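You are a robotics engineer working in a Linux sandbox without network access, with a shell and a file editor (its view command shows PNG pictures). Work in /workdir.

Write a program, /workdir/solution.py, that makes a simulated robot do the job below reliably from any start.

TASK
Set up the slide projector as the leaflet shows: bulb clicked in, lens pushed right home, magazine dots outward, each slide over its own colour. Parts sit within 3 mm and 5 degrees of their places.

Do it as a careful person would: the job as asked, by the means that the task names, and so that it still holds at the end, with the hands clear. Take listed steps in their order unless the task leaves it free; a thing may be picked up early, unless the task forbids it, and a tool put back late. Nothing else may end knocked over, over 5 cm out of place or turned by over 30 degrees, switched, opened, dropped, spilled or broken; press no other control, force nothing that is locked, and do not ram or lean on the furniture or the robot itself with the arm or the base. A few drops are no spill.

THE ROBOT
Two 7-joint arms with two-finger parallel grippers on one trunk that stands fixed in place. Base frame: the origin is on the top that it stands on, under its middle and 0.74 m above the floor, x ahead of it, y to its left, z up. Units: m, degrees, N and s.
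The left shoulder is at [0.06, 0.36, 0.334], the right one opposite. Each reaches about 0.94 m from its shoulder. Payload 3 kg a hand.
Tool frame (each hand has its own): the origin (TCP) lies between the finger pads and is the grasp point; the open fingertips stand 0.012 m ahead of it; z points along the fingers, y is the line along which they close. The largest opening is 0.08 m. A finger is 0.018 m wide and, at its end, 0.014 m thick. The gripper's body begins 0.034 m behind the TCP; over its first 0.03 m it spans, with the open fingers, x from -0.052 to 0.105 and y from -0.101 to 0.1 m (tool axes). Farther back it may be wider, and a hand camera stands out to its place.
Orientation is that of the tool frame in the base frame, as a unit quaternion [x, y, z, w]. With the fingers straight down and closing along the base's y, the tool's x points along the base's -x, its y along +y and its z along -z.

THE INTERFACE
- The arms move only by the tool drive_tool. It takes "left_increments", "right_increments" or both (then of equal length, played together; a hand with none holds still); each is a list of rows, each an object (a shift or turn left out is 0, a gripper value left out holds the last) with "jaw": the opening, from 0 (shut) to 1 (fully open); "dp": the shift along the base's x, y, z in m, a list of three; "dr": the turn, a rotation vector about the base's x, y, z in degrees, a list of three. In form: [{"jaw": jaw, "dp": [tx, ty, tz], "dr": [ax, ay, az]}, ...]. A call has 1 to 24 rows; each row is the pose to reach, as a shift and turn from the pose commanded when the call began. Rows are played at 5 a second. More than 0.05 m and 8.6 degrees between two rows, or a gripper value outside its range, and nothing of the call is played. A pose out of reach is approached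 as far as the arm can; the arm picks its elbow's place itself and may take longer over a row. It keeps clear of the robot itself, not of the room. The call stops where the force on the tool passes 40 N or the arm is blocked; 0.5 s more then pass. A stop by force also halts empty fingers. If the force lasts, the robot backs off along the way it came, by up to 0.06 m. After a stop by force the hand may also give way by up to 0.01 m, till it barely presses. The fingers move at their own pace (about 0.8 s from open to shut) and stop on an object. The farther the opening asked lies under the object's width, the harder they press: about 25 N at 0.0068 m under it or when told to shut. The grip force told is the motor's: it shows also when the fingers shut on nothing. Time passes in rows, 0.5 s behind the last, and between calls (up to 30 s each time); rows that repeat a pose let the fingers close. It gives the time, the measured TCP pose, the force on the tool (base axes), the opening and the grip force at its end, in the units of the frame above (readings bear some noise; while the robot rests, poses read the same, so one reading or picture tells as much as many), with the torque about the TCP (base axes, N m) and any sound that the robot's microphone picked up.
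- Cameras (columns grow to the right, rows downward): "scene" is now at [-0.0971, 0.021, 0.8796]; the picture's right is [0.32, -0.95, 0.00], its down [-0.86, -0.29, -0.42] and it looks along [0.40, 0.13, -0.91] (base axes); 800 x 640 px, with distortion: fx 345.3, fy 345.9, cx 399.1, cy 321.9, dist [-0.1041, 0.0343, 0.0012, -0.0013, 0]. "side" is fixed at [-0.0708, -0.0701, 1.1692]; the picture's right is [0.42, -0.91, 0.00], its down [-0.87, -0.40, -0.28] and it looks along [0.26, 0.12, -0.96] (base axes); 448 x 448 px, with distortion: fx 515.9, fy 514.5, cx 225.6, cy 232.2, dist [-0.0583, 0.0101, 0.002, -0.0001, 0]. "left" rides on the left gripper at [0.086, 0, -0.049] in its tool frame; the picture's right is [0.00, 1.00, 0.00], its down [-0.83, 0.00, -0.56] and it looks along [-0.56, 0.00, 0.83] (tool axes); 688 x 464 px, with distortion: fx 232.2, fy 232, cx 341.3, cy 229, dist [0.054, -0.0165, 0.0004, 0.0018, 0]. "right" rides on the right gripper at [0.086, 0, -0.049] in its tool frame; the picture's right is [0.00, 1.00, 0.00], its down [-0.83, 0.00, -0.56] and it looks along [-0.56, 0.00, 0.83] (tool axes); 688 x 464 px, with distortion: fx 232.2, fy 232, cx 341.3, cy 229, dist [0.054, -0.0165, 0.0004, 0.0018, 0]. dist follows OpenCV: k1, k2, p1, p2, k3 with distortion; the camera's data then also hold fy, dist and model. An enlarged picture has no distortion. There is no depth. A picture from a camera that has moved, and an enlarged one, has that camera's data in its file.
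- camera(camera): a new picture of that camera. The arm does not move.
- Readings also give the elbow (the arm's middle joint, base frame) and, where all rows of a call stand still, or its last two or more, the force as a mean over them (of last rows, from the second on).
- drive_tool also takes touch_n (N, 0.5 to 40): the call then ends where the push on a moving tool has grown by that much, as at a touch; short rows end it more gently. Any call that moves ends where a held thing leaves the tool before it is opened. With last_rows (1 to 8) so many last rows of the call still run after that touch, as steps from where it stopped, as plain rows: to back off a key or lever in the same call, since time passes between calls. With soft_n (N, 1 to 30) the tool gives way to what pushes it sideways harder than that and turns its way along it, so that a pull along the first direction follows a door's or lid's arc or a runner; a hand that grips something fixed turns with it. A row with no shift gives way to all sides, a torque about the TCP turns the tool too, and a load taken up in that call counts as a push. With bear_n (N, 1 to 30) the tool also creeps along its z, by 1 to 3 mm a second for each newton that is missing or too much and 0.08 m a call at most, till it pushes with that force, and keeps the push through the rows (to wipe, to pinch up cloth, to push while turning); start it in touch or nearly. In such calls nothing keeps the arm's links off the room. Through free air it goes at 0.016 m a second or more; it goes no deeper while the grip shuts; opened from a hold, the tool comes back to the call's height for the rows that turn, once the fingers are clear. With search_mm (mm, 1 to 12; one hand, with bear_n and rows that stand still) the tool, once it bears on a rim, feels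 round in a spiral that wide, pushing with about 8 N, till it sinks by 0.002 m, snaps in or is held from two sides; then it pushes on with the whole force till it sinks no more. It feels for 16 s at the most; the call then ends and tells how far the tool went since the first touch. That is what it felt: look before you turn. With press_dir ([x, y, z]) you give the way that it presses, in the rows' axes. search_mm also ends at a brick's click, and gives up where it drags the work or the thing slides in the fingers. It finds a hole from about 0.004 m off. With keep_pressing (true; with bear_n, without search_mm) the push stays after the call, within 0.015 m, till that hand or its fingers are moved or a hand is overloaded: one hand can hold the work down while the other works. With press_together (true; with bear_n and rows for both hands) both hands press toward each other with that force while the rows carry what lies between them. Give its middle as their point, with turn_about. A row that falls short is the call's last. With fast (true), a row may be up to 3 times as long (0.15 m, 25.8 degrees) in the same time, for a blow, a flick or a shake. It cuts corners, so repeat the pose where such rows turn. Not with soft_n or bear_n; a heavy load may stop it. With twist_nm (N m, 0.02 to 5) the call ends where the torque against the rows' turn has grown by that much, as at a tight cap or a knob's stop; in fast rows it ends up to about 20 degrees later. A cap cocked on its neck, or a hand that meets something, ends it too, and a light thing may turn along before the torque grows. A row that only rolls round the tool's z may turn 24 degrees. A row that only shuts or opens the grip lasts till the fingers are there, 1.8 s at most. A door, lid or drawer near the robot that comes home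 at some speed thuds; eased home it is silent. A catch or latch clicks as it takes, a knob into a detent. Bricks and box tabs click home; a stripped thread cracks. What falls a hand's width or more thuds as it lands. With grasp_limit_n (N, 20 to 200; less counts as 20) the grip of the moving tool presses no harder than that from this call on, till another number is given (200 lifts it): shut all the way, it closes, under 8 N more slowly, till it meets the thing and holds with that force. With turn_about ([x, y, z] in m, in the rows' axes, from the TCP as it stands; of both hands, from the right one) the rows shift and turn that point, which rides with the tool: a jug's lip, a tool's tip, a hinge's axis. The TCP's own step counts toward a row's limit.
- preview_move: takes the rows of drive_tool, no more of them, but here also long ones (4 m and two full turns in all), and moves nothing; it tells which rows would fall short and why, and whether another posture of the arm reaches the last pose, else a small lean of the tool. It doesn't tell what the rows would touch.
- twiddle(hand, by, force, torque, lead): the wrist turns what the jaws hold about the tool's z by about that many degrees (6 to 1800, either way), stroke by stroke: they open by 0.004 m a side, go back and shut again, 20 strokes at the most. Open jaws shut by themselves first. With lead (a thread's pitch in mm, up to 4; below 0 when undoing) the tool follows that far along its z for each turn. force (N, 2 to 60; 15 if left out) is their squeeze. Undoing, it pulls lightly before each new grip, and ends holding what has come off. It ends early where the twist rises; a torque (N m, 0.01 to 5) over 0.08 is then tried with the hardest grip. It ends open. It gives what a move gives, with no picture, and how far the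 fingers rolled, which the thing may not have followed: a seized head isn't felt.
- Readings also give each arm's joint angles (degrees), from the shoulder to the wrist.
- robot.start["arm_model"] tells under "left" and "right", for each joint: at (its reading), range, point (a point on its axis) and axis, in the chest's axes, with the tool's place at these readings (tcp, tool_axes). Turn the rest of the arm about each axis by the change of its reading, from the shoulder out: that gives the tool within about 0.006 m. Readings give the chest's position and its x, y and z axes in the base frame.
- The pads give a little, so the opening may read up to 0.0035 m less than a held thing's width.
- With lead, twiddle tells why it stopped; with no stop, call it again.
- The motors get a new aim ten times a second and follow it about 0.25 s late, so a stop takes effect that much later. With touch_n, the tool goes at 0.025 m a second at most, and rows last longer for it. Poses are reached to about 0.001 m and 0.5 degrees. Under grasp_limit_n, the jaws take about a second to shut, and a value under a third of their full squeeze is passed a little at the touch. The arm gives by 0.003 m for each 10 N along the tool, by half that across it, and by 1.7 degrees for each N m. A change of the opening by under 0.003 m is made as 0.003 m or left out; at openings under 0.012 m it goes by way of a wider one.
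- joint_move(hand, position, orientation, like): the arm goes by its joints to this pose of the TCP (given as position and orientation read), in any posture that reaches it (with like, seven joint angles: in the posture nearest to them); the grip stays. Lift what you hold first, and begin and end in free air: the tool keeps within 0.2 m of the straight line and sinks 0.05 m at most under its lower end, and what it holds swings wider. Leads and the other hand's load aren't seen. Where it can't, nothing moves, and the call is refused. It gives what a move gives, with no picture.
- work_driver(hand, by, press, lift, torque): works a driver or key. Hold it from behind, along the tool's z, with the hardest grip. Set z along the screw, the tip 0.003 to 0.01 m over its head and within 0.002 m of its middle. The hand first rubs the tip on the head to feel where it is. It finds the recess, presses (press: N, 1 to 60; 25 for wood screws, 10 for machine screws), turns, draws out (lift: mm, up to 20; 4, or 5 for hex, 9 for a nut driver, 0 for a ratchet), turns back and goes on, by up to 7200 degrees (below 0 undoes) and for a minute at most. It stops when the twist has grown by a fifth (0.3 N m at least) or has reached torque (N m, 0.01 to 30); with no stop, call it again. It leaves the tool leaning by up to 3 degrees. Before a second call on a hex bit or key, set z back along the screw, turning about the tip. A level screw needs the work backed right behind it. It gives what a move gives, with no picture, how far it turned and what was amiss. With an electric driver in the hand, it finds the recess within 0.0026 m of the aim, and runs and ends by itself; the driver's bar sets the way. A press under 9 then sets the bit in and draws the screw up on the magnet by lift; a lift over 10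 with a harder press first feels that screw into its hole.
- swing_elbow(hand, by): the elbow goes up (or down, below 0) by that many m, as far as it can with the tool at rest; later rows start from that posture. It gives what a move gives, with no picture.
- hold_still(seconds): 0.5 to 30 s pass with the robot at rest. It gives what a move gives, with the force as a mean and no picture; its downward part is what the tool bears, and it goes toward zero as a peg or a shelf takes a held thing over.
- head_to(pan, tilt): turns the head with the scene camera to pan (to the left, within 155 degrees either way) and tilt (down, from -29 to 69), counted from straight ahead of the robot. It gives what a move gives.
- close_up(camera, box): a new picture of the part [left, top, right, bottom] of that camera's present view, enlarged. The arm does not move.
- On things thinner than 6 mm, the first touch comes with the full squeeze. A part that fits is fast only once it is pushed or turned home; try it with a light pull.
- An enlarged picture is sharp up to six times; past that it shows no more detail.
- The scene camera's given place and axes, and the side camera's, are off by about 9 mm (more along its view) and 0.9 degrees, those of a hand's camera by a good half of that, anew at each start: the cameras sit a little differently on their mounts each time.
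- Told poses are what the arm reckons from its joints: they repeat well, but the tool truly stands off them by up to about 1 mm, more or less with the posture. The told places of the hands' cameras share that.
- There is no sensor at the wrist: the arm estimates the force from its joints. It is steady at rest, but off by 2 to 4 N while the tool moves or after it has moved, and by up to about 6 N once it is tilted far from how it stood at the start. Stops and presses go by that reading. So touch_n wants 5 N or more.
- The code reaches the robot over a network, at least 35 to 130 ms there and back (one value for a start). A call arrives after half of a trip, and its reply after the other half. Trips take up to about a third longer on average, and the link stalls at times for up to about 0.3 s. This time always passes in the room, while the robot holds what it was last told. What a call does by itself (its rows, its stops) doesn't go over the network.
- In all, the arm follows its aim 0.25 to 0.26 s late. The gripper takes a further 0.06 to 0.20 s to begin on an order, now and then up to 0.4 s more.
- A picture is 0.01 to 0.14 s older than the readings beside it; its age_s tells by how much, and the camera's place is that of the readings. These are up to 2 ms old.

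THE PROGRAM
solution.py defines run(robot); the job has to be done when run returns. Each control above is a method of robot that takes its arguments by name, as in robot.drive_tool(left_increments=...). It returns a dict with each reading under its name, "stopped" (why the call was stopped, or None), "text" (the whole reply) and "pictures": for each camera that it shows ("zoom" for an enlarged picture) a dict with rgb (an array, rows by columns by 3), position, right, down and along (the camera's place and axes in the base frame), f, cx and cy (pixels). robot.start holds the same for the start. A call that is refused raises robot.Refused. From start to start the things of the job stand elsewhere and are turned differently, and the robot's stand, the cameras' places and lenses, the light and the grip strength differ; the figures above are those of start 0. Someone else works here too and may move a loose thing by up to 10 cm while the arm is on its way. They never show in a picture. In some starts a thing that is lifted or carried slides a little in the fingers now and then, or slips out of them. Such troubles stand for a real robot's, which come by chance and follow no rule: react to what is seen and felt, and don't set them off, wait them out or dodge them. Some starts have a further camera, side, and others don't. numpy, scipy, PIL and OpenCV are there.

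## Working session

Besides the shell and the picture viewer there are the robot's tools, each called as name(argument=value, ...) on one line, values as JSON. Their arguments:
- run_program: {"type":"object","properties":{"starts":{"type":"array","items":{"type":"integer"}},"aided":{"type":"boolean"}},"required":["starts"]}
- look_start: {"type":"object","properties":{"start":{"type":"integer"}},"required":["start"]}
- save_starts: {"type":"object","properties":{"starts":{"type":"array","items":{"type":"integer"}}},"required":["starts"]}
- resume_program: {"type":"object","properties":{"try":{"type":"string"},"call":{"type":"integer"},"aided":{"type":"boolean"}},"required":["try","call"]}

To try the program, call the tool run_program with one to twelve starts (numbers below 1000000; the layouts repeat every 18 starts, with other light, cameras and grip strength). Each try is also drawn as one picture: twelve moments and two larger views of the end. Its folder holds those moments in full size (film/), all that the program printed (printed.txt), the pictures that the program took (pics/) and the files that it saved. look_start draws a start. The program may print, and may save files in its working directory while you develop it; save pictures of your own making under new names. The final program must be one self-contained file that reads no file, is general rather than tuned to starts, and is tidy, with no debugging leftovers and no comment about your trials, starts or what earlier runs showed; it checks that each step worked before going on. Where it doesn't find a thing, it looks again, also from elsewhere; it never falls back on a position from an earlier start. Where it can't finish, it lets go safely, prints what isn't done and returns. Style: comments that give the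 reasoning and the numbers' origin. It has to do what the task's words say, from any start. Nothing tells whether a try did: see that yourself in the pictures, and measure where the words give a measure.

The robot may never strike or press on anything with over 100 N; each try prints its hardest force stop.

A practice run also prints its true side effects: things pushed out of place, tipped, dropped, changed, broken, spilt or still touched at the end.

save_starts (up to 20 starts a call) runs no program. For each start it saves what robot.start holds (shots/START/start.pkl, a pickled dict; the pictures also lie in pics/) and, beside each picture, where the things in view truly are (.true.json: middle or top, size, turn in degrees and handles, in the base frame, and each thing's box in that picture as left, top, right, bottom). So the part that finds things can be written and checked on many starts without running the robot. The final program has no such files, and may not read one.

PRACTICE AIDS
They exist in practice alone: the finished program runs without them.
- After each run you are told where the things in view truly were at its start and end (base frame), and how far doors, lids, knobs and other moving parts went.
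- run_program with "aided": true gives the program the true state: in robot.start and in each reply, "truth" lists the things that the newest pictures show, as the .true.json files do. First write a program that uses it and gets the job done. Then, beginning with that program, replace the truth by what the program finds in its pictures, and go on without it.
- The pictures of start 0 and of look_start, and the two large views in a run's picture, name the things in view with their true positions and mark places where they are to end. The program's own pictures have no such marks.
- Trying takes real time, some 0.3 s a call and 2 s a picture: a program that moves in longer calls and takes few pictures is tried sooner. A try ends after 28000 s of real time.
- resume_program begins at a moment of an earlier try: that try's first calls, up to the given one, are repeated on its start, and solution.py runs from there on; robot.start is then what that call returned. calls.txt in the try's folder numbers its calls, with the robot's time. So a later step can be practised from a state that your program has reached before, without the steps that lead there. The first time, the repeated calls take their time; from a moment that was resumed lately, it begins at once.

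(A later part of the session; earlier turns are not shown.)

run_program(starts=[626,428], aided=true)

```text
start 626: the program ran to its end; ended at 766 s after 517 calls; force stops 0; side effects: none; picture: runs/076_start626/film.png
truly, at the start (base frame, m): slide projector middle [0.287, 0.065, 0.059], turned 178.0 degrees; condenser lens middle [0.228, 0.265, 0.03], turned -81.0 degrees; heat filter middle [0.235, 0.221, 0.03], turned -81.0 degrees; lamp house cover middle [0.401, 0.257, 0.048], turned 100.0 degrees; projection lens middle [0.415, -0.106, 0.023], turned 92.0 degrees; slide magazine middle [0.448, -0.285, 0.014], turned 93.0 degrees; red slide middle [0.168, -0.253, 0.029], turned -112.0 degrees; white slide middle [0.208, -0.152, 0.029], turned -112.0 degrees; blue slide middle [0.154, -0.286, 0.029], turned -112.0 degrees; yellow slide middle [0.194, -0.186, 0.029], turned -112.0 degrees; green slide middle [0.181, -0.219, 0.029], turned -112.0 degrees; projector bulb middle [0.079, 0.241, 0.014], turned 179.0 degrees; leaflet middle [0.582, 0.014, 0.133], turned -93.0 degrees
truly, at the end (base frame, m): slide projector middle [0.287, 0.065, 0.059], turned 178.0 degrees; condenser lens middle [0.34, 0.021, 0.084], turned 178.0 degrees; heat filter middle [0.304, 0.022, 0.084], turned 178.0 degrees; lamp house cover middle [0.342, 0.021, 0.098], turned 178.0 degrees; projection lens middle [0.211, 0.025, 0.083], turned 178.0 degrees; slide magazine middle [0.29, 0.119, 0.064], turned 178.0 degrees; red slide middle [0.335, 0.118, 0.079], turned 178.0 degrees; white slide middle [0.313, 0.118, 0.079], turned 178.0 degrees; blue slide middle [0.29, 0.119, 0.079], turned 177.0 degrees; yellow slide middle [0.268, 0.121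, 0.079], turned 177.0 degrees; green slide middle [0.247, 0.121, 0.079], turned 177.0 degrees; projector bulb middle [0.379, 0.019, 0.088], turned 138.0 degrees
The projector is set up.

start 428: the program ran to its end; ended at 733 s after 487 calls; force stops 0; side effects: none; picture: runs/076_start428/film.png
truly, at the start (base frame, m): slide projector middle [0.287, 0.065, 0.059], turned 178.0 degrees; condenser lens middle [0.228, 0.265, 0.03], turned -81.0 degrees; heat filter middle [0.235, 0.221, 0.03], turned -81.0 degrees; lamp house cover middle [0.401, 0.257, 0.048], turned 100.0 degrees; projection lens middle [0.415, -0.106, 0.023], turned 92.0 degrees; slide magazine middle [0.448, -0.285, 0.014], turned 93.0 degrees; red slide middle [0.168, -0.253, 0.029], turned -112.0 degrees; white slide middle [0.208, -0.152, 0.029], turned -112.0 degrees; blue slide middle [0.154, -0.286, 0.029], turned -112.0 degrees; yellow slide middle [0.194, -0.186, 0.029], turned -112.0 degrees; green slide middle [0.181, -0.219, 0.029], turned -112.0 degrees; projector bulb middle [0.079, 0.241, 0.014], turned 179.0 degrees; leaflet middle [0.582, 0.014, 0.133], turned -93.0 degrees; glass rack middle [0.231, 0.243, 0.01], turned -81.0 degrees
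truly, at the end (base frame, m): slide projector middle [0.287, 0.064, 0.059], turned 178.0 degrees; condenser lens middle [0.34, 0.021, 0.084], turned 177.0 degrees; heat filter middle [0.304, 0.022, 0.084], turned 177.0 degrees; lamp house cover middle [0.341, 0.021, 0.098], turned -2.0 degrees; projection lens middle [0.211, 0.026, 0.083], turned 178.0 degrees; slide magazine middle [0.29, 0.119, 0.064], turned 178.0 degrees; red slide middle [0.334, 0.117, 0.079], turned 177.0 degrees; white slide middle [0.312, 0.118, 0.079], turned 177.0 degrees; blue slide middle [0.29, 0.119, 0.079], turned 177.0 degrees; yellow slide middle [0.268, 0.12, 0.079], turned 177.0 degrees; green slide middle [0.247, 0.122, 0.079], turned 177.0 degrees; projector bulb middle [0.379, 0.019, 0.088], turned 98.0 degrees
The projector is set up.
```

```bash
cd /workdir && grep -n -i "magazine\|leaflet\|TRULY" runs/076_start626/log.txt | cut -c1-170 | head -60; python3 build.py; awk 'length>130' solution.py | wc -l; cat src/head.py; cp solution.py cand_v8.py
```

```text
7:   survey -> leaflet [585  13   3]; projector [287  65   1] d1; cover [402 257   1] d1; magazine [ 450 -286    0] d2; lens [ 420 -109   18] d7; red slide [ 167 -253   2
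91:    f046_leaflet refine found 0.80 share 0.36 moved [-0.1  0.1 -2.6] [ 0.  -0.   0.2] vs truth [ 2.9 -1.1 -0.5]
109:== install magazine t 367 real 282
110:    f058_magazine refine found 0.74 share 1.00 moved [-2.1  0.5 -0. ] [ 0.1 -0.   0. ] vs truth [-0.6 -0.1  0.2]
111:    f059_magazine climb0 w0.462 found 0.46 share 0.95 moved [ 0.1 -0.  -0.2] [-0. -0.  0.] vs truth [-2.9 43.8  0. ]
112:    f060_magazine climb0 w0.555 found 0.56 share 1.00 moved [ 0.1 -0.  -0.1] [-0. -0.  0.] vs truth [-1.7 21.9  0.1]
113:    f061_magazine climb0 w0.498 found 0.50 share 1.00 moved [ 0.1 -0.1 -0.1] [-0. -0.  0.] vs truth [  0.7 -22.1   0.1]
114:    f062_magazine climb0 w0.398 found 0.40 share 0.98 moved [ 0.1 -0.1 -0.1] [-0. -0.  0.] vs truth [  1.9 -44.1   0. ]
115:   read_dots -> magazine None
116:    f063_magazine refine found 0.84 share 1.00 moved [ 0.7  0.6 -0.2] [-0.  -0.1  0. ] vs truth [ 0.2  0.5 -0. ]
117:    f064_magazine climb0 w0.648 found 0.65 share 0.76 moved [ 0. -0.  0.] [-0.  0. -0.] vs truth [  2.5 -43.5   0. ]
118:    f065_magazine climb0 w0.694 found 0.69 share 0.94 moved [ 0.  -0.   0.1] [-0.  0. -0.] vs truth [  1.4 -21.5   0.1]
119:    f066_magazine climb0 w0.595 found 0.60 share 1.00 moved [ 0. -0.  0.] [-0.  0.  0.] vs truth [-1.  22.5  0. ]
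120:    f067_magazine climb0 w0.517 found 0.52 share 0.92 moved [-0.  0.  0.] [-0.  0.  0.] vs truth [-2.2 44.4  0. ]
121:   read_dots -> magazine red white blue yellow green
122:   plan_pick -> magazine 6.41 right grip w58 c0.0 visit 2.8 [ 40.   5. -23. 156.   6.  20.  99.]
123:    f068_magazine refine found 0.76 share 1.00 moved [-0.  -0.2  0.1] [0.2 0.1 0.1] vs truth [0.1 0.3 0.1]
124:    f069_magazine climb0 w0.442 found 0.44 share 0.94 moved [ 0.  -0.1  0.1] [-0.1 -0.   0. ] vs truth [  2.6 -43.7  -0. ]
125:    f070_magazine climb0 w0.532 found 0.53 share 1.00 moved [ 0.  -0.1  0. ] [-0.1 -0.   0. ] vs truth [  1.4 -21.7   0. ]
126:    f071_magazine climb0 w0.585 found 0.58 share 0.93 moved [ 0.  -0.1 -0. ] [-0.1 -0.   0. ] vs truth [-1.1 22.2  0.1]
127:    f072_magazine climb0 w0.581 found 0.58 share 0.76 moved [ 0.  -0.1 -0.1] [-0.2 -0.   0. ] vs truth [-2.3 44.2  0.1]
129:    f073_magazine check_hold found 0.81 share 0.97 moved [-0.2 -0.1  0.3] [ 0.2 -0.3  0.1] vs truth [-0.4 -0.2 -0.3]
130:  put_in magazine visit 3.3 [ 53.  16.  15. 128. -10.  43.  77.] t 405 real 306
132:    f074_magazine check_hold found 0.82 share 0.97 moved [-0.6 -0.1  0.8] [0.1 2.9 0. ] vs truth [-1.  -1.6  0.3]
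134:    f076_magazine check_hold found 0.82 share 0.97 moved [ 0. -0. -0.] [-0. -0. -0.] vs truth [-0.3 -1.6  0.4]
139:    f079_magazine put_in found 0.82 share 0.97 moved [0.  0.9 0.3] [ 0.1  0.3 -0.1] vs truth [-0.6  0.6  0.1]
141:    f080_magazine refine found 0.61 share 0.93 moved [0.2 0.2 0.9] [-1.  -0.   0.2] vs truth [-0.4 -0.1  0.7]
142:   read_dots -> magazine red white blue yellow green
152:    f083_magazine check_home found 0.74 share 0.92 moved [-0.3  0.6 -0.6] [ 0.1  0.  -0.4] vs truth [-0.7  0.5  0.1]
154:    f085_magazine check_home found 0.65 share 0.91 moved [ 0.3  0.  -0.1] [0. 0. 0.] vs truth [-0.5  0.5 -0. ]
157:    f086_magazine check_home found 0.68 share 0.93 moved [-0.2 -0.6  0.1] [ 0.   0.  -0.2] vs truth [-0.6 -0.2  0.1]
169:    f090_magazine check_home found 0.71 share 0.85 moved [ 0.1 -0.2 -0.5] [ 0.   0.  -0.3] vs truth [-0.5 -0.3 -0.5]
171:    f092_magazine check_home found 0.58 share 0.76 moved [-0.1 -0.   0. ] [0. 0. 0.] vs truth [-0.6 -0.4 -0.4]
174:    f093_magazine check_home found 0.68 share 0.87 moved [ 0.3  0.4 -0.1] [0.  0.  0.1] vs truth [-0.4 -0.  -0.6]
187:    f098_magazine check_home found 0.69 share 0.59 moved [-0.3  0.5  0.4] [ 0.  0. -0.] vs truth [-0.7  0.5 -0.2]
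189:    f100_magazine check_home found 0.65 share 0.46 moved [ 0.3 -0.3  0.1] [ 0.   0.  -0.1] vs truth [-0.4  0.2 -0.1]
192:    f101_magazine check_home found 0.67 share 0.46 moved [-0.   0.3 -0.2] [ 0.  -0.   0.1] vs truth [-0.4  0.4 -0.3]
205:    f106_magazine check_home found 0.71 share 0.70 moved [ 0.1 -0.2  0.4] [0.  0.  0.1] vs truth [-0.3  0.2  0.1]
207:    f108_magazine check_home found 0.59 share 0.65 moved [ 0.2  0.2 -0.1] [-0.  0.  0.] vs truth [-0.1  0.4 -0. ]
210:    f109_magazine check_home found 0.60 share 0.69 moved [-0.2  0.2  0.1] [ 0.  0. -0.] vs truth [-0.3  0.6  0.1]
224:    f113_magazine check_home found 0.68 share 0.64 moved [ 0.3 -0.5 -0.2] [ 0.   0.  -0.1] vs truth [-0.1  0.  -0.1]
226:    f115_magazine check_home found 0.50 share 0.61 moved [ 0.1 -0.3  0. ] [-0.  0. -0.] vs truth [ 0.  -0.2 -0.1]
229:    f116_magazine check_home found 0.56 share 0.66 moved [-0.6  0.3 -0.1] [0. 0. 0.] vs truth [-0.5  0.1 -0.2]
235:   survey -> leaflet [585  13   0]; projector [287  65   0] d1; lamp block [210 396   0]
0
"""Sets up the slide projector: bulb, condenser, heat filter, cover, lens, magazine, and then the five slides.

The head's camera finds the things by their colours, and a hand's camera then fits an edge model to each before
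it is taken, while it is held, and once it is in. Hands, grips and postures are chosen by what they cost among
boxes that stand for the things; a part goes from hand to hand, or by way of the table, if no one grip will do.
Every contact is made under a force limit. When a step fails, the job looks at everything anew and goes on from
what it finds.

Lengths are in m, angles in degrees and poses are 4 x 4 matrices; only the sizes of things are written in mm.
"""
import itertools
import re
from collections import namedtuple

import cv2
import numpy as np
from scipy import ndimage
from scipy.spatial import ConvexHull
from scipy.spatial.transform import Rotation

CHANCE = np.random.default_rng(0)  # for searches that are to go another way when they are repeated
```

run_program(starts=[720,721,722,723,724,725,726,727,728])

```text
start 720: the program ran to its end; ended at 975 s after 607 calls; force stops 0; side effects: none; picture: runs/077_start720/film.png
truly, at the start (base frame, m): slide projector middle [0.215, 0.152, 0.059], turned -6.0 degrees; condenser lens middle [0.21, 0.4, 0.03], turned -82.0 degrees; heat filter middle [0.216, 0.356, 0.03], turned -82.0 degrees; lamp house cover middle [0.343, 0.424, 0.048], turned -12.0 degrees; projection lens middle [0.347, -0.053, 0.028], turned -145.0 degrees; slide magazine middle [0.382, -0.212, 0.014], turned 105.0 degrees; red slide middle [0.189, -0.155, 0.029], turned -62.0 degrees; white slide middle [0.138, -0.06, 0.029], turned -62.0 degrees; blue slide middle [0.206, -0.187, 0.029], turned -62.0 degrees; yellow slide middle [0.155, -0.092, 0.029], turned -62.0 degrees; green slide middle [0.172, -0.124, 0.029], turned -62.0 degrees; projector bulb middle [0.315, 0.535, 0.014], turned 85.0 degrees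; lamp block middle [0.21, 0.495, 0.01], turned -90.0 degrees; glass rack middle [0.213, 0.378, 0.01], turned -82.0 degrees
truly, at the end (base frame, m): slide projector middle [0.215, 0.152, 0.059], turned -6.0 degrees; condenser lens middle [0.166, 0.2, 0.084], turned -6.0 degrees; heat filter middle [0.201, 0.197, 0.084], turned -6.0 degrees; lamp house cover middle [0.166, 0.2, 0.098], turned 174.0 degrees; projection lens middle [0.294, 0.186, 0.083], turned -6.0 degrees; slide magazine middle [0.209, 0.098, 0.064], turned -6.0 degrees; red slide middle [0.165, 0.103, 0.079], turned -6.0 degrees; white slide middle [0.187, 0.099, 0.079], turned -6.0 degrees; blue slide middle [0.209, 0.098, 0.079], turned -6.0 degrees; yellow slide middle [0.231, 0.095, 0.079], turned -6.0 degrees; green slide middle [0.253, 0.092, 0.079], turned -6.0 degrees; projector bulb middle [0.127, 0.204, 0.088], turned 4.0 degrees; lamp block middle [0.21, 0.495, 0.01], turned -90.0 degrees
Setback: the right arm finds no way.
Setback: something is in the way of the fingers at the magazine.
Setback: the red slide seems to have slipped.
The projector is set up.

start 721: the program ran to its end; ended at 766 s after 541 calls; force stops 0; side effects: none; picture: runs/077_start721/film.png
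truly, at the start (base frame, m): slide projector middle [0.288, 0.007, 0.059], turned -74.0 degrees; condenser lens middle [0.256, 0.244, 0.03], turned -93.0 degrees; heat filter middle [0.254, 0.2, 0.03], turned -93.0 degrees; lamp house cover middle [0.367, 0.328, 0.048], turned -89.0 degrees; projection lens middle [0.356, -0.192, 0.023], turned 94.0 degrees; slide magazine middle [0.385, -0.448, 0.014], turned 116.0 degrees; red slide middle [0.262, -0.344, 0.029], turned -71.0 degrees; white slide middle [0.226, -0.242, 0.029], turned -71.0 degrees; blue slide middle [0.274, -0.378, 0.029], turned -71.0 degrees; yellow slide middle [0.238, -0.276, 0.029], turned -71.0 degrees; green slide middle [0.25, -0.31, 0.029], turned -71.0 degrees; projector bulb middle [0.176, 0.28, 0.014], turned 34.0 degrees; leaflet middle [0.588, -0.028, 0.133], turned -88.0 degrees; lens cradle middle [0.425, -0.225, 0.008], turned -90.0 degrees; slide rack middle [0.25, -0.31, 0.009], turned -71.0 degrees
truly, at the end (base frame, m): slide projector middle [0.288, 0.007, 0.059], turned -74.0 degrees; condenser lens middle [0.314, 0.071, 0.084], turned -74.0 degrees; heat filter middle [0.324, 0.036, 0.084], turned -74.0 degrees; lamp house cover middle [0.314, 0.071, 0.098], turned -74.0 degrees; projection lens middle [0.349, -0.054, 0.083], turned -74.0 degrees; slide magazine middle [0.236, -0.008, 0.064], turned -74.0 degrees; red slide middle [0.225, 0.034, 0.079], turned -74.0 degrees; white slide middle [0.23, 0.012, 0.079], turned -74.0 degrees; blue slide middle [0.236, -0.009, 0.079], turned -74.0 degrees; yellow slide middle [0.242, -0.029, 0.079], turned -74.0 degrees; green slide middle [0.248, -0.05, 0.079], turned -73.0 degrees; projector bulb middle [0.303, 0.108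, 0.088], turned -5.0 degrees
Setback: the left arm would come too near the robot.
Setback: the yellow slide seems to have slipped.
Setback: the white slide seems to have slipped.
Setback: the green slide seems to have slipped.
The projector is set up.

start 722: the program ran to its end; ended at 762 s after 496 calls; force stops 0; side effects: none; picture: runs/077_start722/film.png
truly, at the start (base frame, m): slide projector middle [0.271, 0.219, 0.059], turned -100.0 degrees; condenser lens middle [0.188, 0.45, 0.03], turned -85.0 degrees; heat filter middle [0.193, 0.406, 0.03], turned -85.0 degrees; lamp house cover middle [0.405, 0.547, 0.048], turned 1.0 degrees; projection lens middle [0.458, 0.084, 0.023], turned 111.0 degrees; slide magazine middle [0.506, -0.188, 0.014], turned 43.0 degrees; red slide middle [0.167, -0.084, 0.029], turned -103.0 degrees; white slide middle [0.192, 0.021, 0.029], turned -103.0 degrees; blue slide middle [0.159, -0.119, 0.029], turned -103.0 degrees; yellow slide middle [0.184, -0.014, 0.029], turned -103.0 degrees; green slide middle [0.175, -0.049, 0.029], turned -103.0 degrees; projector bulb middle [0.107, 0.464, 0.014], turned -14.0 degrees; lens cradle middle [0.425, -0.025, 0.008], turned -90.0 degrees; leaflet middle [0.648, 0.183, 0.133], turned -90.0 degrees; lamp block middle [0.26, 0.545, 0.01], turned -90.0 degrees; glass rack middle [0.191, 0.428, 0.01], turned -85.0 degrees
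truly, at the end (base frame, m): slide projector middle [0.271, 0.219, 0.059], turned -100.0 degrees; condenser lens middle [0.322, 0.264, 0.084], turned -100.0 degrees; heat filter middle [0.315, 0.229, 0.084], turned -100.0 degrees; lamp house cover middle [0.321, 0.266, 0.098], turned -100.0 degrees; projection lens middle [0.299, 0.138, 0.083], turned -101.0 degrees; slide magazine middle [0.218, 0.229, 0.064], turned -100.0 degrees; red slide middle [0.226, 0.273, 0.079], turned -100.0 degrees; white slide middle [0.222, 0.251, 0.079], turned -100.0 degrees; blue slide middle [0.218, 0.228, 0.079], turned -100.0 degrees; yellow slide middle [0.215, 0.206, 0.079], turned -100.0 degrees; green slide middle [0.21, 0.185, 0.079], turned -100.0 degrees; projector bulb middle [0.328, 0.303, 0.088], turned 10.0 degrees; lamp block middle [0.26, 0.545, 0.01], turned -90.0 degrees; glass rack middle [0.191, 0.428, 0.01], turned -85.0 degrees
Setback: the fingers missed the cover.
Setback: the blue slide seems to have slipped.
The projector is set up.

start 723: the program ran to its end; ended at 658 s after 438 calls; force stops 0; side effects: none; picture: runs/077_start723/film.png
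truly, at the start (base frame, m): slide projector middle [0.331, 0.11, 0.059], turned -107.0 degrees; condenser lens middle [0.188, 0.349, 0.03], turned -57.0 degrees; heat filter middle [0.211, 0.312, 0.03], turned -57.0 degrees; lamp house cover middle [0.44, 0.365, 0.048], turned 116.0 degrees; projection lens middle [0.363, -0.119, 0.028], turned 176.0 degrees; slide magazine middle [0.466, -0.329, 0.014], turned 71.0 degrees; red slide middle [0.209, -0.178, 0.029], turned -120.0 degrees; white slide middle [0.263, -0.084, 0.029], turned -120.0 degrees; blue slide middle [0.191, -0.209, 0.029], turned -120.0 degrees; yellow slide middle [0.245, -0.115, 0.029], turned -120.0 degrees; green slide middle [0.227, -0.147, 0.029], turned -120.0 degrees; projector bulb middle [0.336, 0.467, 0.014], turned -13.0 degrees; leaflet middle [0.641, 0.078, 0.133], turned -94.0 degrees; lamp block middle [0.271, 0.46, 0.01], turned -121.0 degrees; glass rack middle [0.2, 0.33, 0.01], turned -57.0 degrees
truly, at the end (base frame, m): slide projector middle [0.331, 0.11, 0.059], turned -107.0 degrees; condenser lens middle [0.388, 0.15, 0.084], turned -107.0 degrees; heat filter middle [0.378, 0.115, 0.084], turned -107.0 degrees; lamp house cover middle [0.388, 0.149, 0.098], turned 73.0 degrees; projection lens middle [0.349, 0.026, 0.083], turned -107.0 degrees; slide magazine middle [0.279, 0.126, 0.064], turned -107.0 degrees; red slide middle [0.292, 0.168, 0.079], turned -107.0 degrees; white slide middle [0.285, 0.146, 0.079], turned -107.0 degrees; blue slide middle [0.279, 0.125, 0.079], turned -108.0 degrees; yellow slide middle [0.272, 0.105, 0.079], turned -107.0 degrees; green slide middle [0.265, 0.083, 0.079], turned -107.0 degrees; projector bulb middle [0.399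, 0.187, 0.088], turned 51.0 degrees; lamp block middle [0.271, 0.46, 0.01], turned -121.0 degrees
The projector is set up.

start 724: the program ran to its end; ended at 805 s after 533 calls; force stops 0; side effects: none; picture: runs/077_start724/film.png
truly, at the start (base frame, m): slide projector middle [0.2, 0.019, 0.059], turned 10.0 degrees; condenser lens middle [0.218, 0.247, 0.03], turned -104.0 degrees; heat filter middle [0.207, 0.204, 0.03], turned -104.0 degrees; lamp house cover middle [0.321, 0.271, 0.048], turned -89.0 degrees; projection lens middle [0.333, -0.193, 0.03], turned -79.0 degrees; slide magazine middle [0.459, -0.253, 0.014], turned -12.0 degrees; red slide middle [0.241, -0.255, 0.029], turned -73.0 degrees; white slide middle [0.209, -0.152, 0.029], turned -73.0 degrees; blue slide middle [0.251, -0.289, 0.029], turned -73.0 degrees; yellow slide middle [0.22, -0.186, 0.029], turned -73.0 degrees; green slide middle [0.23, -0.22, 0.029], turned -73.0 degrees; projector bulb middle [0.332, 0.445, 0.014], turned 127.0 degrees; leaflet middle [0.519, 0.062, 0.133], turned -90.0 degrees; lens cradle middle [0.334, -0.197, 0.008], turned -79.0 degrees; slide rack middle [0.23, -0.22, 0.009], turned -73.0 degrees
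truly, at the end (base frame, m): slide projector middle [0.2, 0.019, 0.059], turned 10.0 degrees; condenser lens middle [0.14, 0.051, 0.084], turned 10.0 degrees; heat filter middle [0.175, 0.057, 0.084], turned 10.0 degrees; lamp house cover middle [0.14, 0.051, 0.098], turned -170.0 degrees; projection lens middle [0.267, 0.073, 0.083], turned 10.0 degrees; slide magazine middle [0.209, -0.035, 0.064], turned 10.0 degrees; red slide middle [0.166, -0.044, 0.079], turned 10.0 degrees; white slide middle [0.188, -0.04, 0.079], turned 10.0 degrees; blue slide middle [0.209, -0.035, 0.079], turned 10.0 degrees; yellow slide middle [0.231, -0.033, 0.079], turned 9.0 degrees; green slide middle [0.252, -0.027, 0.079], turned 10.0 degrees; projector bulb middle [0.101, 0.044, 0.088], turned 41.0 degrees
Setback: the left arm would come too near the robot.
Setback: the yellow slide seems to have slipped.
The projector is set up.

start 725: the program ran to its end; ended at 666 s after 446 calls; force stops 0; side effects: none; picture: runs/077_start725/film.png
truly, at the start (base frame, m): slide projector middle [0.253, -0.03, 0.059], turned 4.0 degrees; condenser lens middle [0.205, 0.252, 0.03], turned -115.0 degrees; heat filter middle [0.186, 0.213, 0.03], turned -115.0 degrees; lamp house cover middle [0.393, 0.203, 0.048], turned -77.0 degrees; projection lens middle [0.518, -0.281, 0.023], turned 64.0 degrees; slide magazine middle [0.409, -0.422, 0.014], turned -63.0 degrees; red slide middle [0.267, -0.294, 0.029], turned -93.0 degrees; white slide middle [0.272, -0.186, 0.029], turned -93.0 degrees; blue slide middle [0.266, -0.33, 0.029], turned -93.0 degrees; yellow slide middle [0.271, -0.222, 0.029], turned -93.0 degrees; green slide middle [0.269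, -0.258, 0.029], turned -93.0 degrees; projector bulb middle [0.39, 0.378, 0.014], turned 172.0 degrees; leaflet middle [0.627, 0.027, 0.133], turned -95.0 degrees; lens cradle middle [0.425, -0.225, 0.008], turned -90.0 degrees
truly, at the end (base frame, m): slide projector middle [0.253, -0.03, 0.059], turned 4.0 degrees; condenser lens middle [0.196, 0.008, 0.084], turned 4.0 degrees; heat filter middle [0.232, 0.01, 0.084], turned 4.0 degrees; lamp house cover middle [0.194, 0.007, 0.098], turned 4.0 degrees; projection lens middle [0.325, 0.017, 0.083], turned 4.0 degrees; slide magazine middle [0.256, -0.084, 0.064], turned 4.0 degrees; red slide middle [0.212, -0.088, 0.079], turned 4.0 degrees; white slide middle [0.235, -0.086, 0.079], turned 4.0 degrees; blue slide middle [0.257, -0.084, 0.079], turned 4.0 degrees; yellow slide middle [0.279, -0.083, 0.079], turned 4.0 degrees; green slide middle [0.3, -0.08, 0.079], turned 4.0 degrees; projector bulb middle [0.157, 0.005, 0.088], turned -87.0 degrees
The projector is set up.

start 726: the program ran to its end; ended at 971 s after 618 calls; force stops 0; side effects: none; picture: runs/077_start726/film.png
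truly, at the start (base frame, m): slide projector middle [0.309, -0.217, 0.059], turned -93.0 degrees; condenser lens middle [0.18, 0.016, 0.03], turned -108.0 degrees; heat filter middle [0.167, -0.026, 0.03], turned -108.0 degrees; lamp house cover middle [0.373, 0.08, 0.048], turned 81.0 degrees; projection lens middle [0.5, -0.444, 0.023], turned 91.0 degrees; slide magazine middle [0.448, -0.571, 0.014], turned 59.0 degrees; red slide middle [0.271, -0.519, 0.029], turned -85.0 degrees; white slide middle [0.261, -0.412, 0.029], turned -85.0 degrees; blue slide middle [0.275, -0.555, 0.029], turned -85.0 degrees; yellow slide middle [0.265, -0.448, 0.029], turned -85.0 degrees; green slide middle [0.268, -0.483, 0.029], turned -85.0 degrees; projector bulb middle [0.111, 0.185, 0.014], turned -165.0 degrees; leaflet middle [0.611, -0.172, 0.133], turned -88.0 degrees; lens cradle middle [0.425, -0.425, 0.008], turned -90.0 degrees; slide rack middle [0.268, -0.483, 0.009], turned -85.0 degrees
truly, at the end (base frame, m): slide projector middle [0.309, -0.217, 0.059], turned -93.0 degrees; condenser lens middle [0.353, -0.165, 0.084], turned -93.0 degrees; heat filter middle [0.352, -0.201, 0.084], turned -93.0 degrees; lamp house cover middle [0.354, -0.164, 0.098], turned 88.0 degrees; projection lens middle [0.347, -0.293, 0.083], turned -93.0 degrees; slide magazine middle [0.256, -0.215, 0.064], turned -93.0 degrees; red slide middle [0.259, -0.171, 0.079], turned -93.0 degrees; white slide middle [0.257, -0.193, 0.079], turned -93.0 degrees; blue slide middle [0.256, -0.214, 0.079], turned -93.0 degrees; yellow slide middle [0.255, -0.236, 0.079], turned -93.0 degrees; green slide middle [0.255, -0.258, 0.079], turned -93.0 degrees; projector bulb middle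 [0.355, -0.126, 0.088], turned 52.0 degrees; slide rack middle [0.268, -0.483, 0.009], turned -85.0 degrees; lens cradle middle [0.425, -0.425, 0.008], turned -90.0 degrees
Setback: the green slide seems to have slipped.
The projector is set up.

start 727: the program ran to its end; ended at 740 s after 476 calls; force stops 0; side effects: none; picture: runs/077_start727/film.png
truly, at the start (base frame, m): slide projector middle [0.233, 0.094, 0.059], turned -25.0 degrees; condenser lens middle [0.298, 0.364, 0.03], turned -112.0 degrees; heat filter middle [0.281, 0.323, 0.03], turned -112.0 degrees; lamp house cover middle [0.445, 0.424, 0.048], turned -27.0 degrees; projection lens middle [0.328, -0.139, 0.03], turned -113.0 degrees; slide magazine middle [0.326, -0.308, 0.014], turned -147.0 degrees; red slide middle [0.177, -0.232, 0.029], turned -77.0 degrees; white slide middle [0.152, -0.126, 0.029], turned -77.0 degrees; blue slide middle [0.185, -0.267, 0.029], turned -77.0 degrees; yellow slide middle [0.161, -0.161, 0.029], turned -77.0 degrees; green slide middle [0.169, -0.197, 0.029], turned -77.0 degrees; projector bulb middle [0.035, 0.508, 0.014], turned -17.0 degrees; leaflet middle [0.531, 0.091, 0.133], turned -96.0 degrees; glass rack middle [0.29, 0.344, 0.01], turned -112.0 degrees; lens cradle middle [0.326, -0.143, 0.008], turned -113.0 degrees
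truly, at the end (base frame, m): slide projector middle [0.233, 0.094, 0.059], turned -25.0 degrees; condenser lens middle [0.202, 0.155, 0.084], turned -25.0 degrees; heat filter middle [0.235, 0.14, 0.084], turned -24.0 degrees; lamp house cover middle [0.2, 0.155, 0.098], turned -25.0 degrees; projection lens middle [0.319, 0.101, 0.083], turned -25.0 degrees; slide magazine middle [0.21, 0.044, 0.064], turned -25.0 degrees; red slide middle [0.17, 0.062, 0.079], turned 155.0 degrees; white slide middle [0.189, 0.054, 0.079], turned -25.0 degrees; blue slide middle [0.209, 0.044, 0.079], turned -25.0 degrees; yellow slide middle [0.23, 0.035, 0.079], turned -25.0 degrees; green slide middle [0.249, 0.025, 0.079], turned -25.0 degrees; projector bulb middle [0.167, 0.171, 0.088], turned 55.0 degrees
Setback: the left arm would come too near the robot.
The projector is set up.

start 728: the program ran to its end; ended at 607 s after 408 calls; force stops 0; side effects: none; picture: runs/077_start728/film.png
truly, at the start (base frame, m): slide projector middle [0.287, 0.183, 0.059], turned -8.0 degrees; condenser lens middle [0.257, 0.405, 0.03], turned -57.0 degrees; heat filter middle [0.281, 0.368, 0.03], turned -57.0 degrees; lamp house cover middle [0.412, 0.446, 0.048], turned -62.0 degrees; projection lens middle [0.463, -0.007, 0.03], turned -93.0 degrees; slide magazine middle [0.387, -0.141, 0.014], turned 21.0 degrees; red slide middle [0.25, -0.096, 0.029], turned -62.0 degrees; white slide middle [0.199, -0.001, 0.029], turned -62.0 degrees; blue slide middle [0.267, -0.128, 0.029], turned -62.0 degrees; yellow slide middle [0.216, -0.032, 0.029], turned -62.0 degrees; green slide middle [0.233, -0.064, 0.029], turned -62.0 degrees; projector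 bulb middle [0.136, 0.537, 0.014], turned 153.0 degrees; lens cradle middle [0.463, -0.011, 0.008], turned -93.0 degrees; leaflet middle [0.631, 0.257, 0.133], turned -92.0 degrees; glass rack middle [0.269, 0.387, 0.01], turned -57.0 degrees; lamp block middle [0.26, 0.545, 0.01], turned -90.0 degrees
truly, at the end (base frame, m): slide projector middle [0.287, 0.183, 0.059], turned -8.0 degrees; condenser lens middle [0.24, 0.232, 0.084], turned -8.0 degrees; heat filter middle [0.275, 0.228, 0.084], turned -8.0 degrees; lamp house cover middle [0.238, 0.231, 0.098], turned -8.0 degrees; projection lens middle [0.367, 0.214, 0.083], turned -8.0 degrees; slide magazine middle [0.28, 0.129, 0.064], turned -8.0 degrees; red slide middle [0.237, 0.135, 0.079], turned -8.0 degrees; white slide middle [0.259, 0.132, 0.079], turned -8.0 degrees; blue slide middle [0.28, 0.129, 0.079], turned -8.0 degrees; yellow slide middle [0.302, 0.126, 0.079], turned -8.0 degrees; green slide middle [0.324, 0.122, 0.079], turned -8.0 degrees; projector bulb middle [0.201, 0.237, 0.088], turned -45.0 degrees; lamp block middle [0.26, 0.545, 0.01], turned -90.0 degrees; glass rack middle [0.269, 0.387, 0.01], turned -57.0 degrees
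The projector is set up.
```

```bash
cd /workdir && cat chk.py; cat > ends3.txt <<'E'
720: 215 152 59 -6; 166 200 84 -6; 201 197 84 -6; 166 200 98 174; 294 186 83 -6; 209 98 64 -6; 165 103 79 -6; 187 99 79 -6; 209 98 79 -6; 231 95 79 -6; 253 92 79 -6; 127 204 88 4
721: 288 7 59 -74; 314 71 84 -74; 324 36 84 -74; 314 71 98 -74; 349 -54 83 -74; 236 -8 64 -74; 225 34 79 -74; 230 12 79 -74; 236 -9 79 -74; 242 -29 79 -74; 248 -50 79 -73; 303 108 88 -5
722: 271 219 59 -100; 322 264 84 -100; 315 229 84 -100; 321 266 98 -100; 299 138 83 -101; 218 229 64 -100; 226 273 79 -100; 222 251 79 -100; 218 228 79 -100; 215 206 79 -100; 210 185 79 -100; 328 303 88 10
723: 331 110 59 -107; 388 150 84 -107; 378 115 84 -107; 388 149 98 73; 349 26 83 -107; 279 126 64 -107; 292 168 79 -107; 285 146 79 -107; 279 125 79 -108; 272 105 79 -107; 265 83 79 -107; 399 187 88 51
724: 200 19 59 10; 140 51 84 10; 175 57 84 10; 140 51 98 -170; 267 73 83 10; 209 -35 64 10; 166 -44 79 10; 188 -40 79 10; 209 -35 79 10; 231 -33 79 9; 252 -27 79 10; 101 44 88 41
725: 253 -30 59 4; 196 8 84 4; 232 10 84 4; 194 7 98 4; 325 17 83 4; 256 -84 64 4; 212 -88 79 4; 235 -86 79 4; 257 -84 79 4; 279 -83 79 4; 300 -80 79 4; 157 5 88 -87
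726: 309 -217 59 -93; 353 -165 84 -93; 352 -201 84 -93; 354 -164 98 88; 347 -293 83 -93; 256 -215 64 -93; 259 -171 79 -93; 257 -193 79 -93; 256 -214 79 -93; 255 -236 79 -93; 255 -258 79 -93; 355 -126 88 52
727: 233 94 59 -25; 202 155 84 -25; 235 140 84 -24; 200 155 98 -25; 319 101 83 -25; 210 44 64 -25; 170 62 79 155; 189 54 79 -25; 209 44 79 -25; 230 35 79 -25; 249 25 79 -25; 167 171 88 55
728: 287 183 59 -8; 240 232 84 -8; 275 228 84 -8; 238 231 98 -8; 367 214 83 -8; 280 129 64 -8; 237 135 79 -8; 259 132 79 -8; 280 129 79 -8; 302 126 79 -8; 324 122 79 -8; 201 237 88 -45
E
python3 chk.py ends3.txt
```

```text
"""Compares true end places (pasted from run_program) with the seats in the projector's frame."""
import sys, numpy as np
NOM = dict(con=(-54,42,84), fil=(-18,42,84), cov=(-55,42,98), lens=(74,42,83), mag=(0,-54,64),
           red=(-44,-54,79), white=(-22,-54,79), blue=(0,-54,79), yellow=(22,-54,79), green=(44,-54,79), bulb=(-93,42,88))
for line in open(sys.argv[1]):
    s, rest = line.split(':')
    v = [list(map(float, p.split())) for p in rest.split(';')]
    P = v[0]
    pts = np.array([p[:2] for p in v[1:]]) - P[:2]
    nom = np.array(list(NOM.values()))[:len(pts)]
    # the told angle is rounded to a degree: take the best one within half a degree
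    best = None
    for a in np.radians(P[3] + np.linspace(-.5, .5, 11)):
        R = np.array([[np.cos(a), -np.sin(a)], [np.sin(a), np.cos(a)]])
        e = np.linalg.norm(np.c_[pts @ R - nom[:, :2], np.array([p[2] for p in v[1:]]) - nom[:, 2]], axis=1)
        if best is None or (e**2).sum() < (best**2).sum(): best = e
    ang = [abs((p[3] - P[3] + (180 if n in ('mag','lens') else 90)) % (360 if n in ('mag','lens') else 180) - (180 if n in ('mag','lens') else 90)) for n, p in zip(NOM, v[1:]) if n != 'bulb']
    print(s, 'worst %.1f mm (%s), %d deg' % (best.max(), list(NOM)[best.argmax()], max(ang)), 'bulb' if len(pts) == 11 else 'bulb not listed')
720 worst 1.8 mm (white), 0 deg bulb
721 worst 1.4 mm (lens), 1 deg bulb
722 worst 1.4 mm (yellow), 1 deg bulb
723 worst 1.7 mm (green), 1 deg bulb
724 worst 2.5 mm (yellow), 1 deg bulb
725 worst 1.5 mm (cov), 0 deg bulb
726 worst 2.1 mm (green), 1 deg bulb
727 worst 1.8 mm (green), 1 deg bulb
728 worst 1.7 mm (green), 0 deg bulb
```

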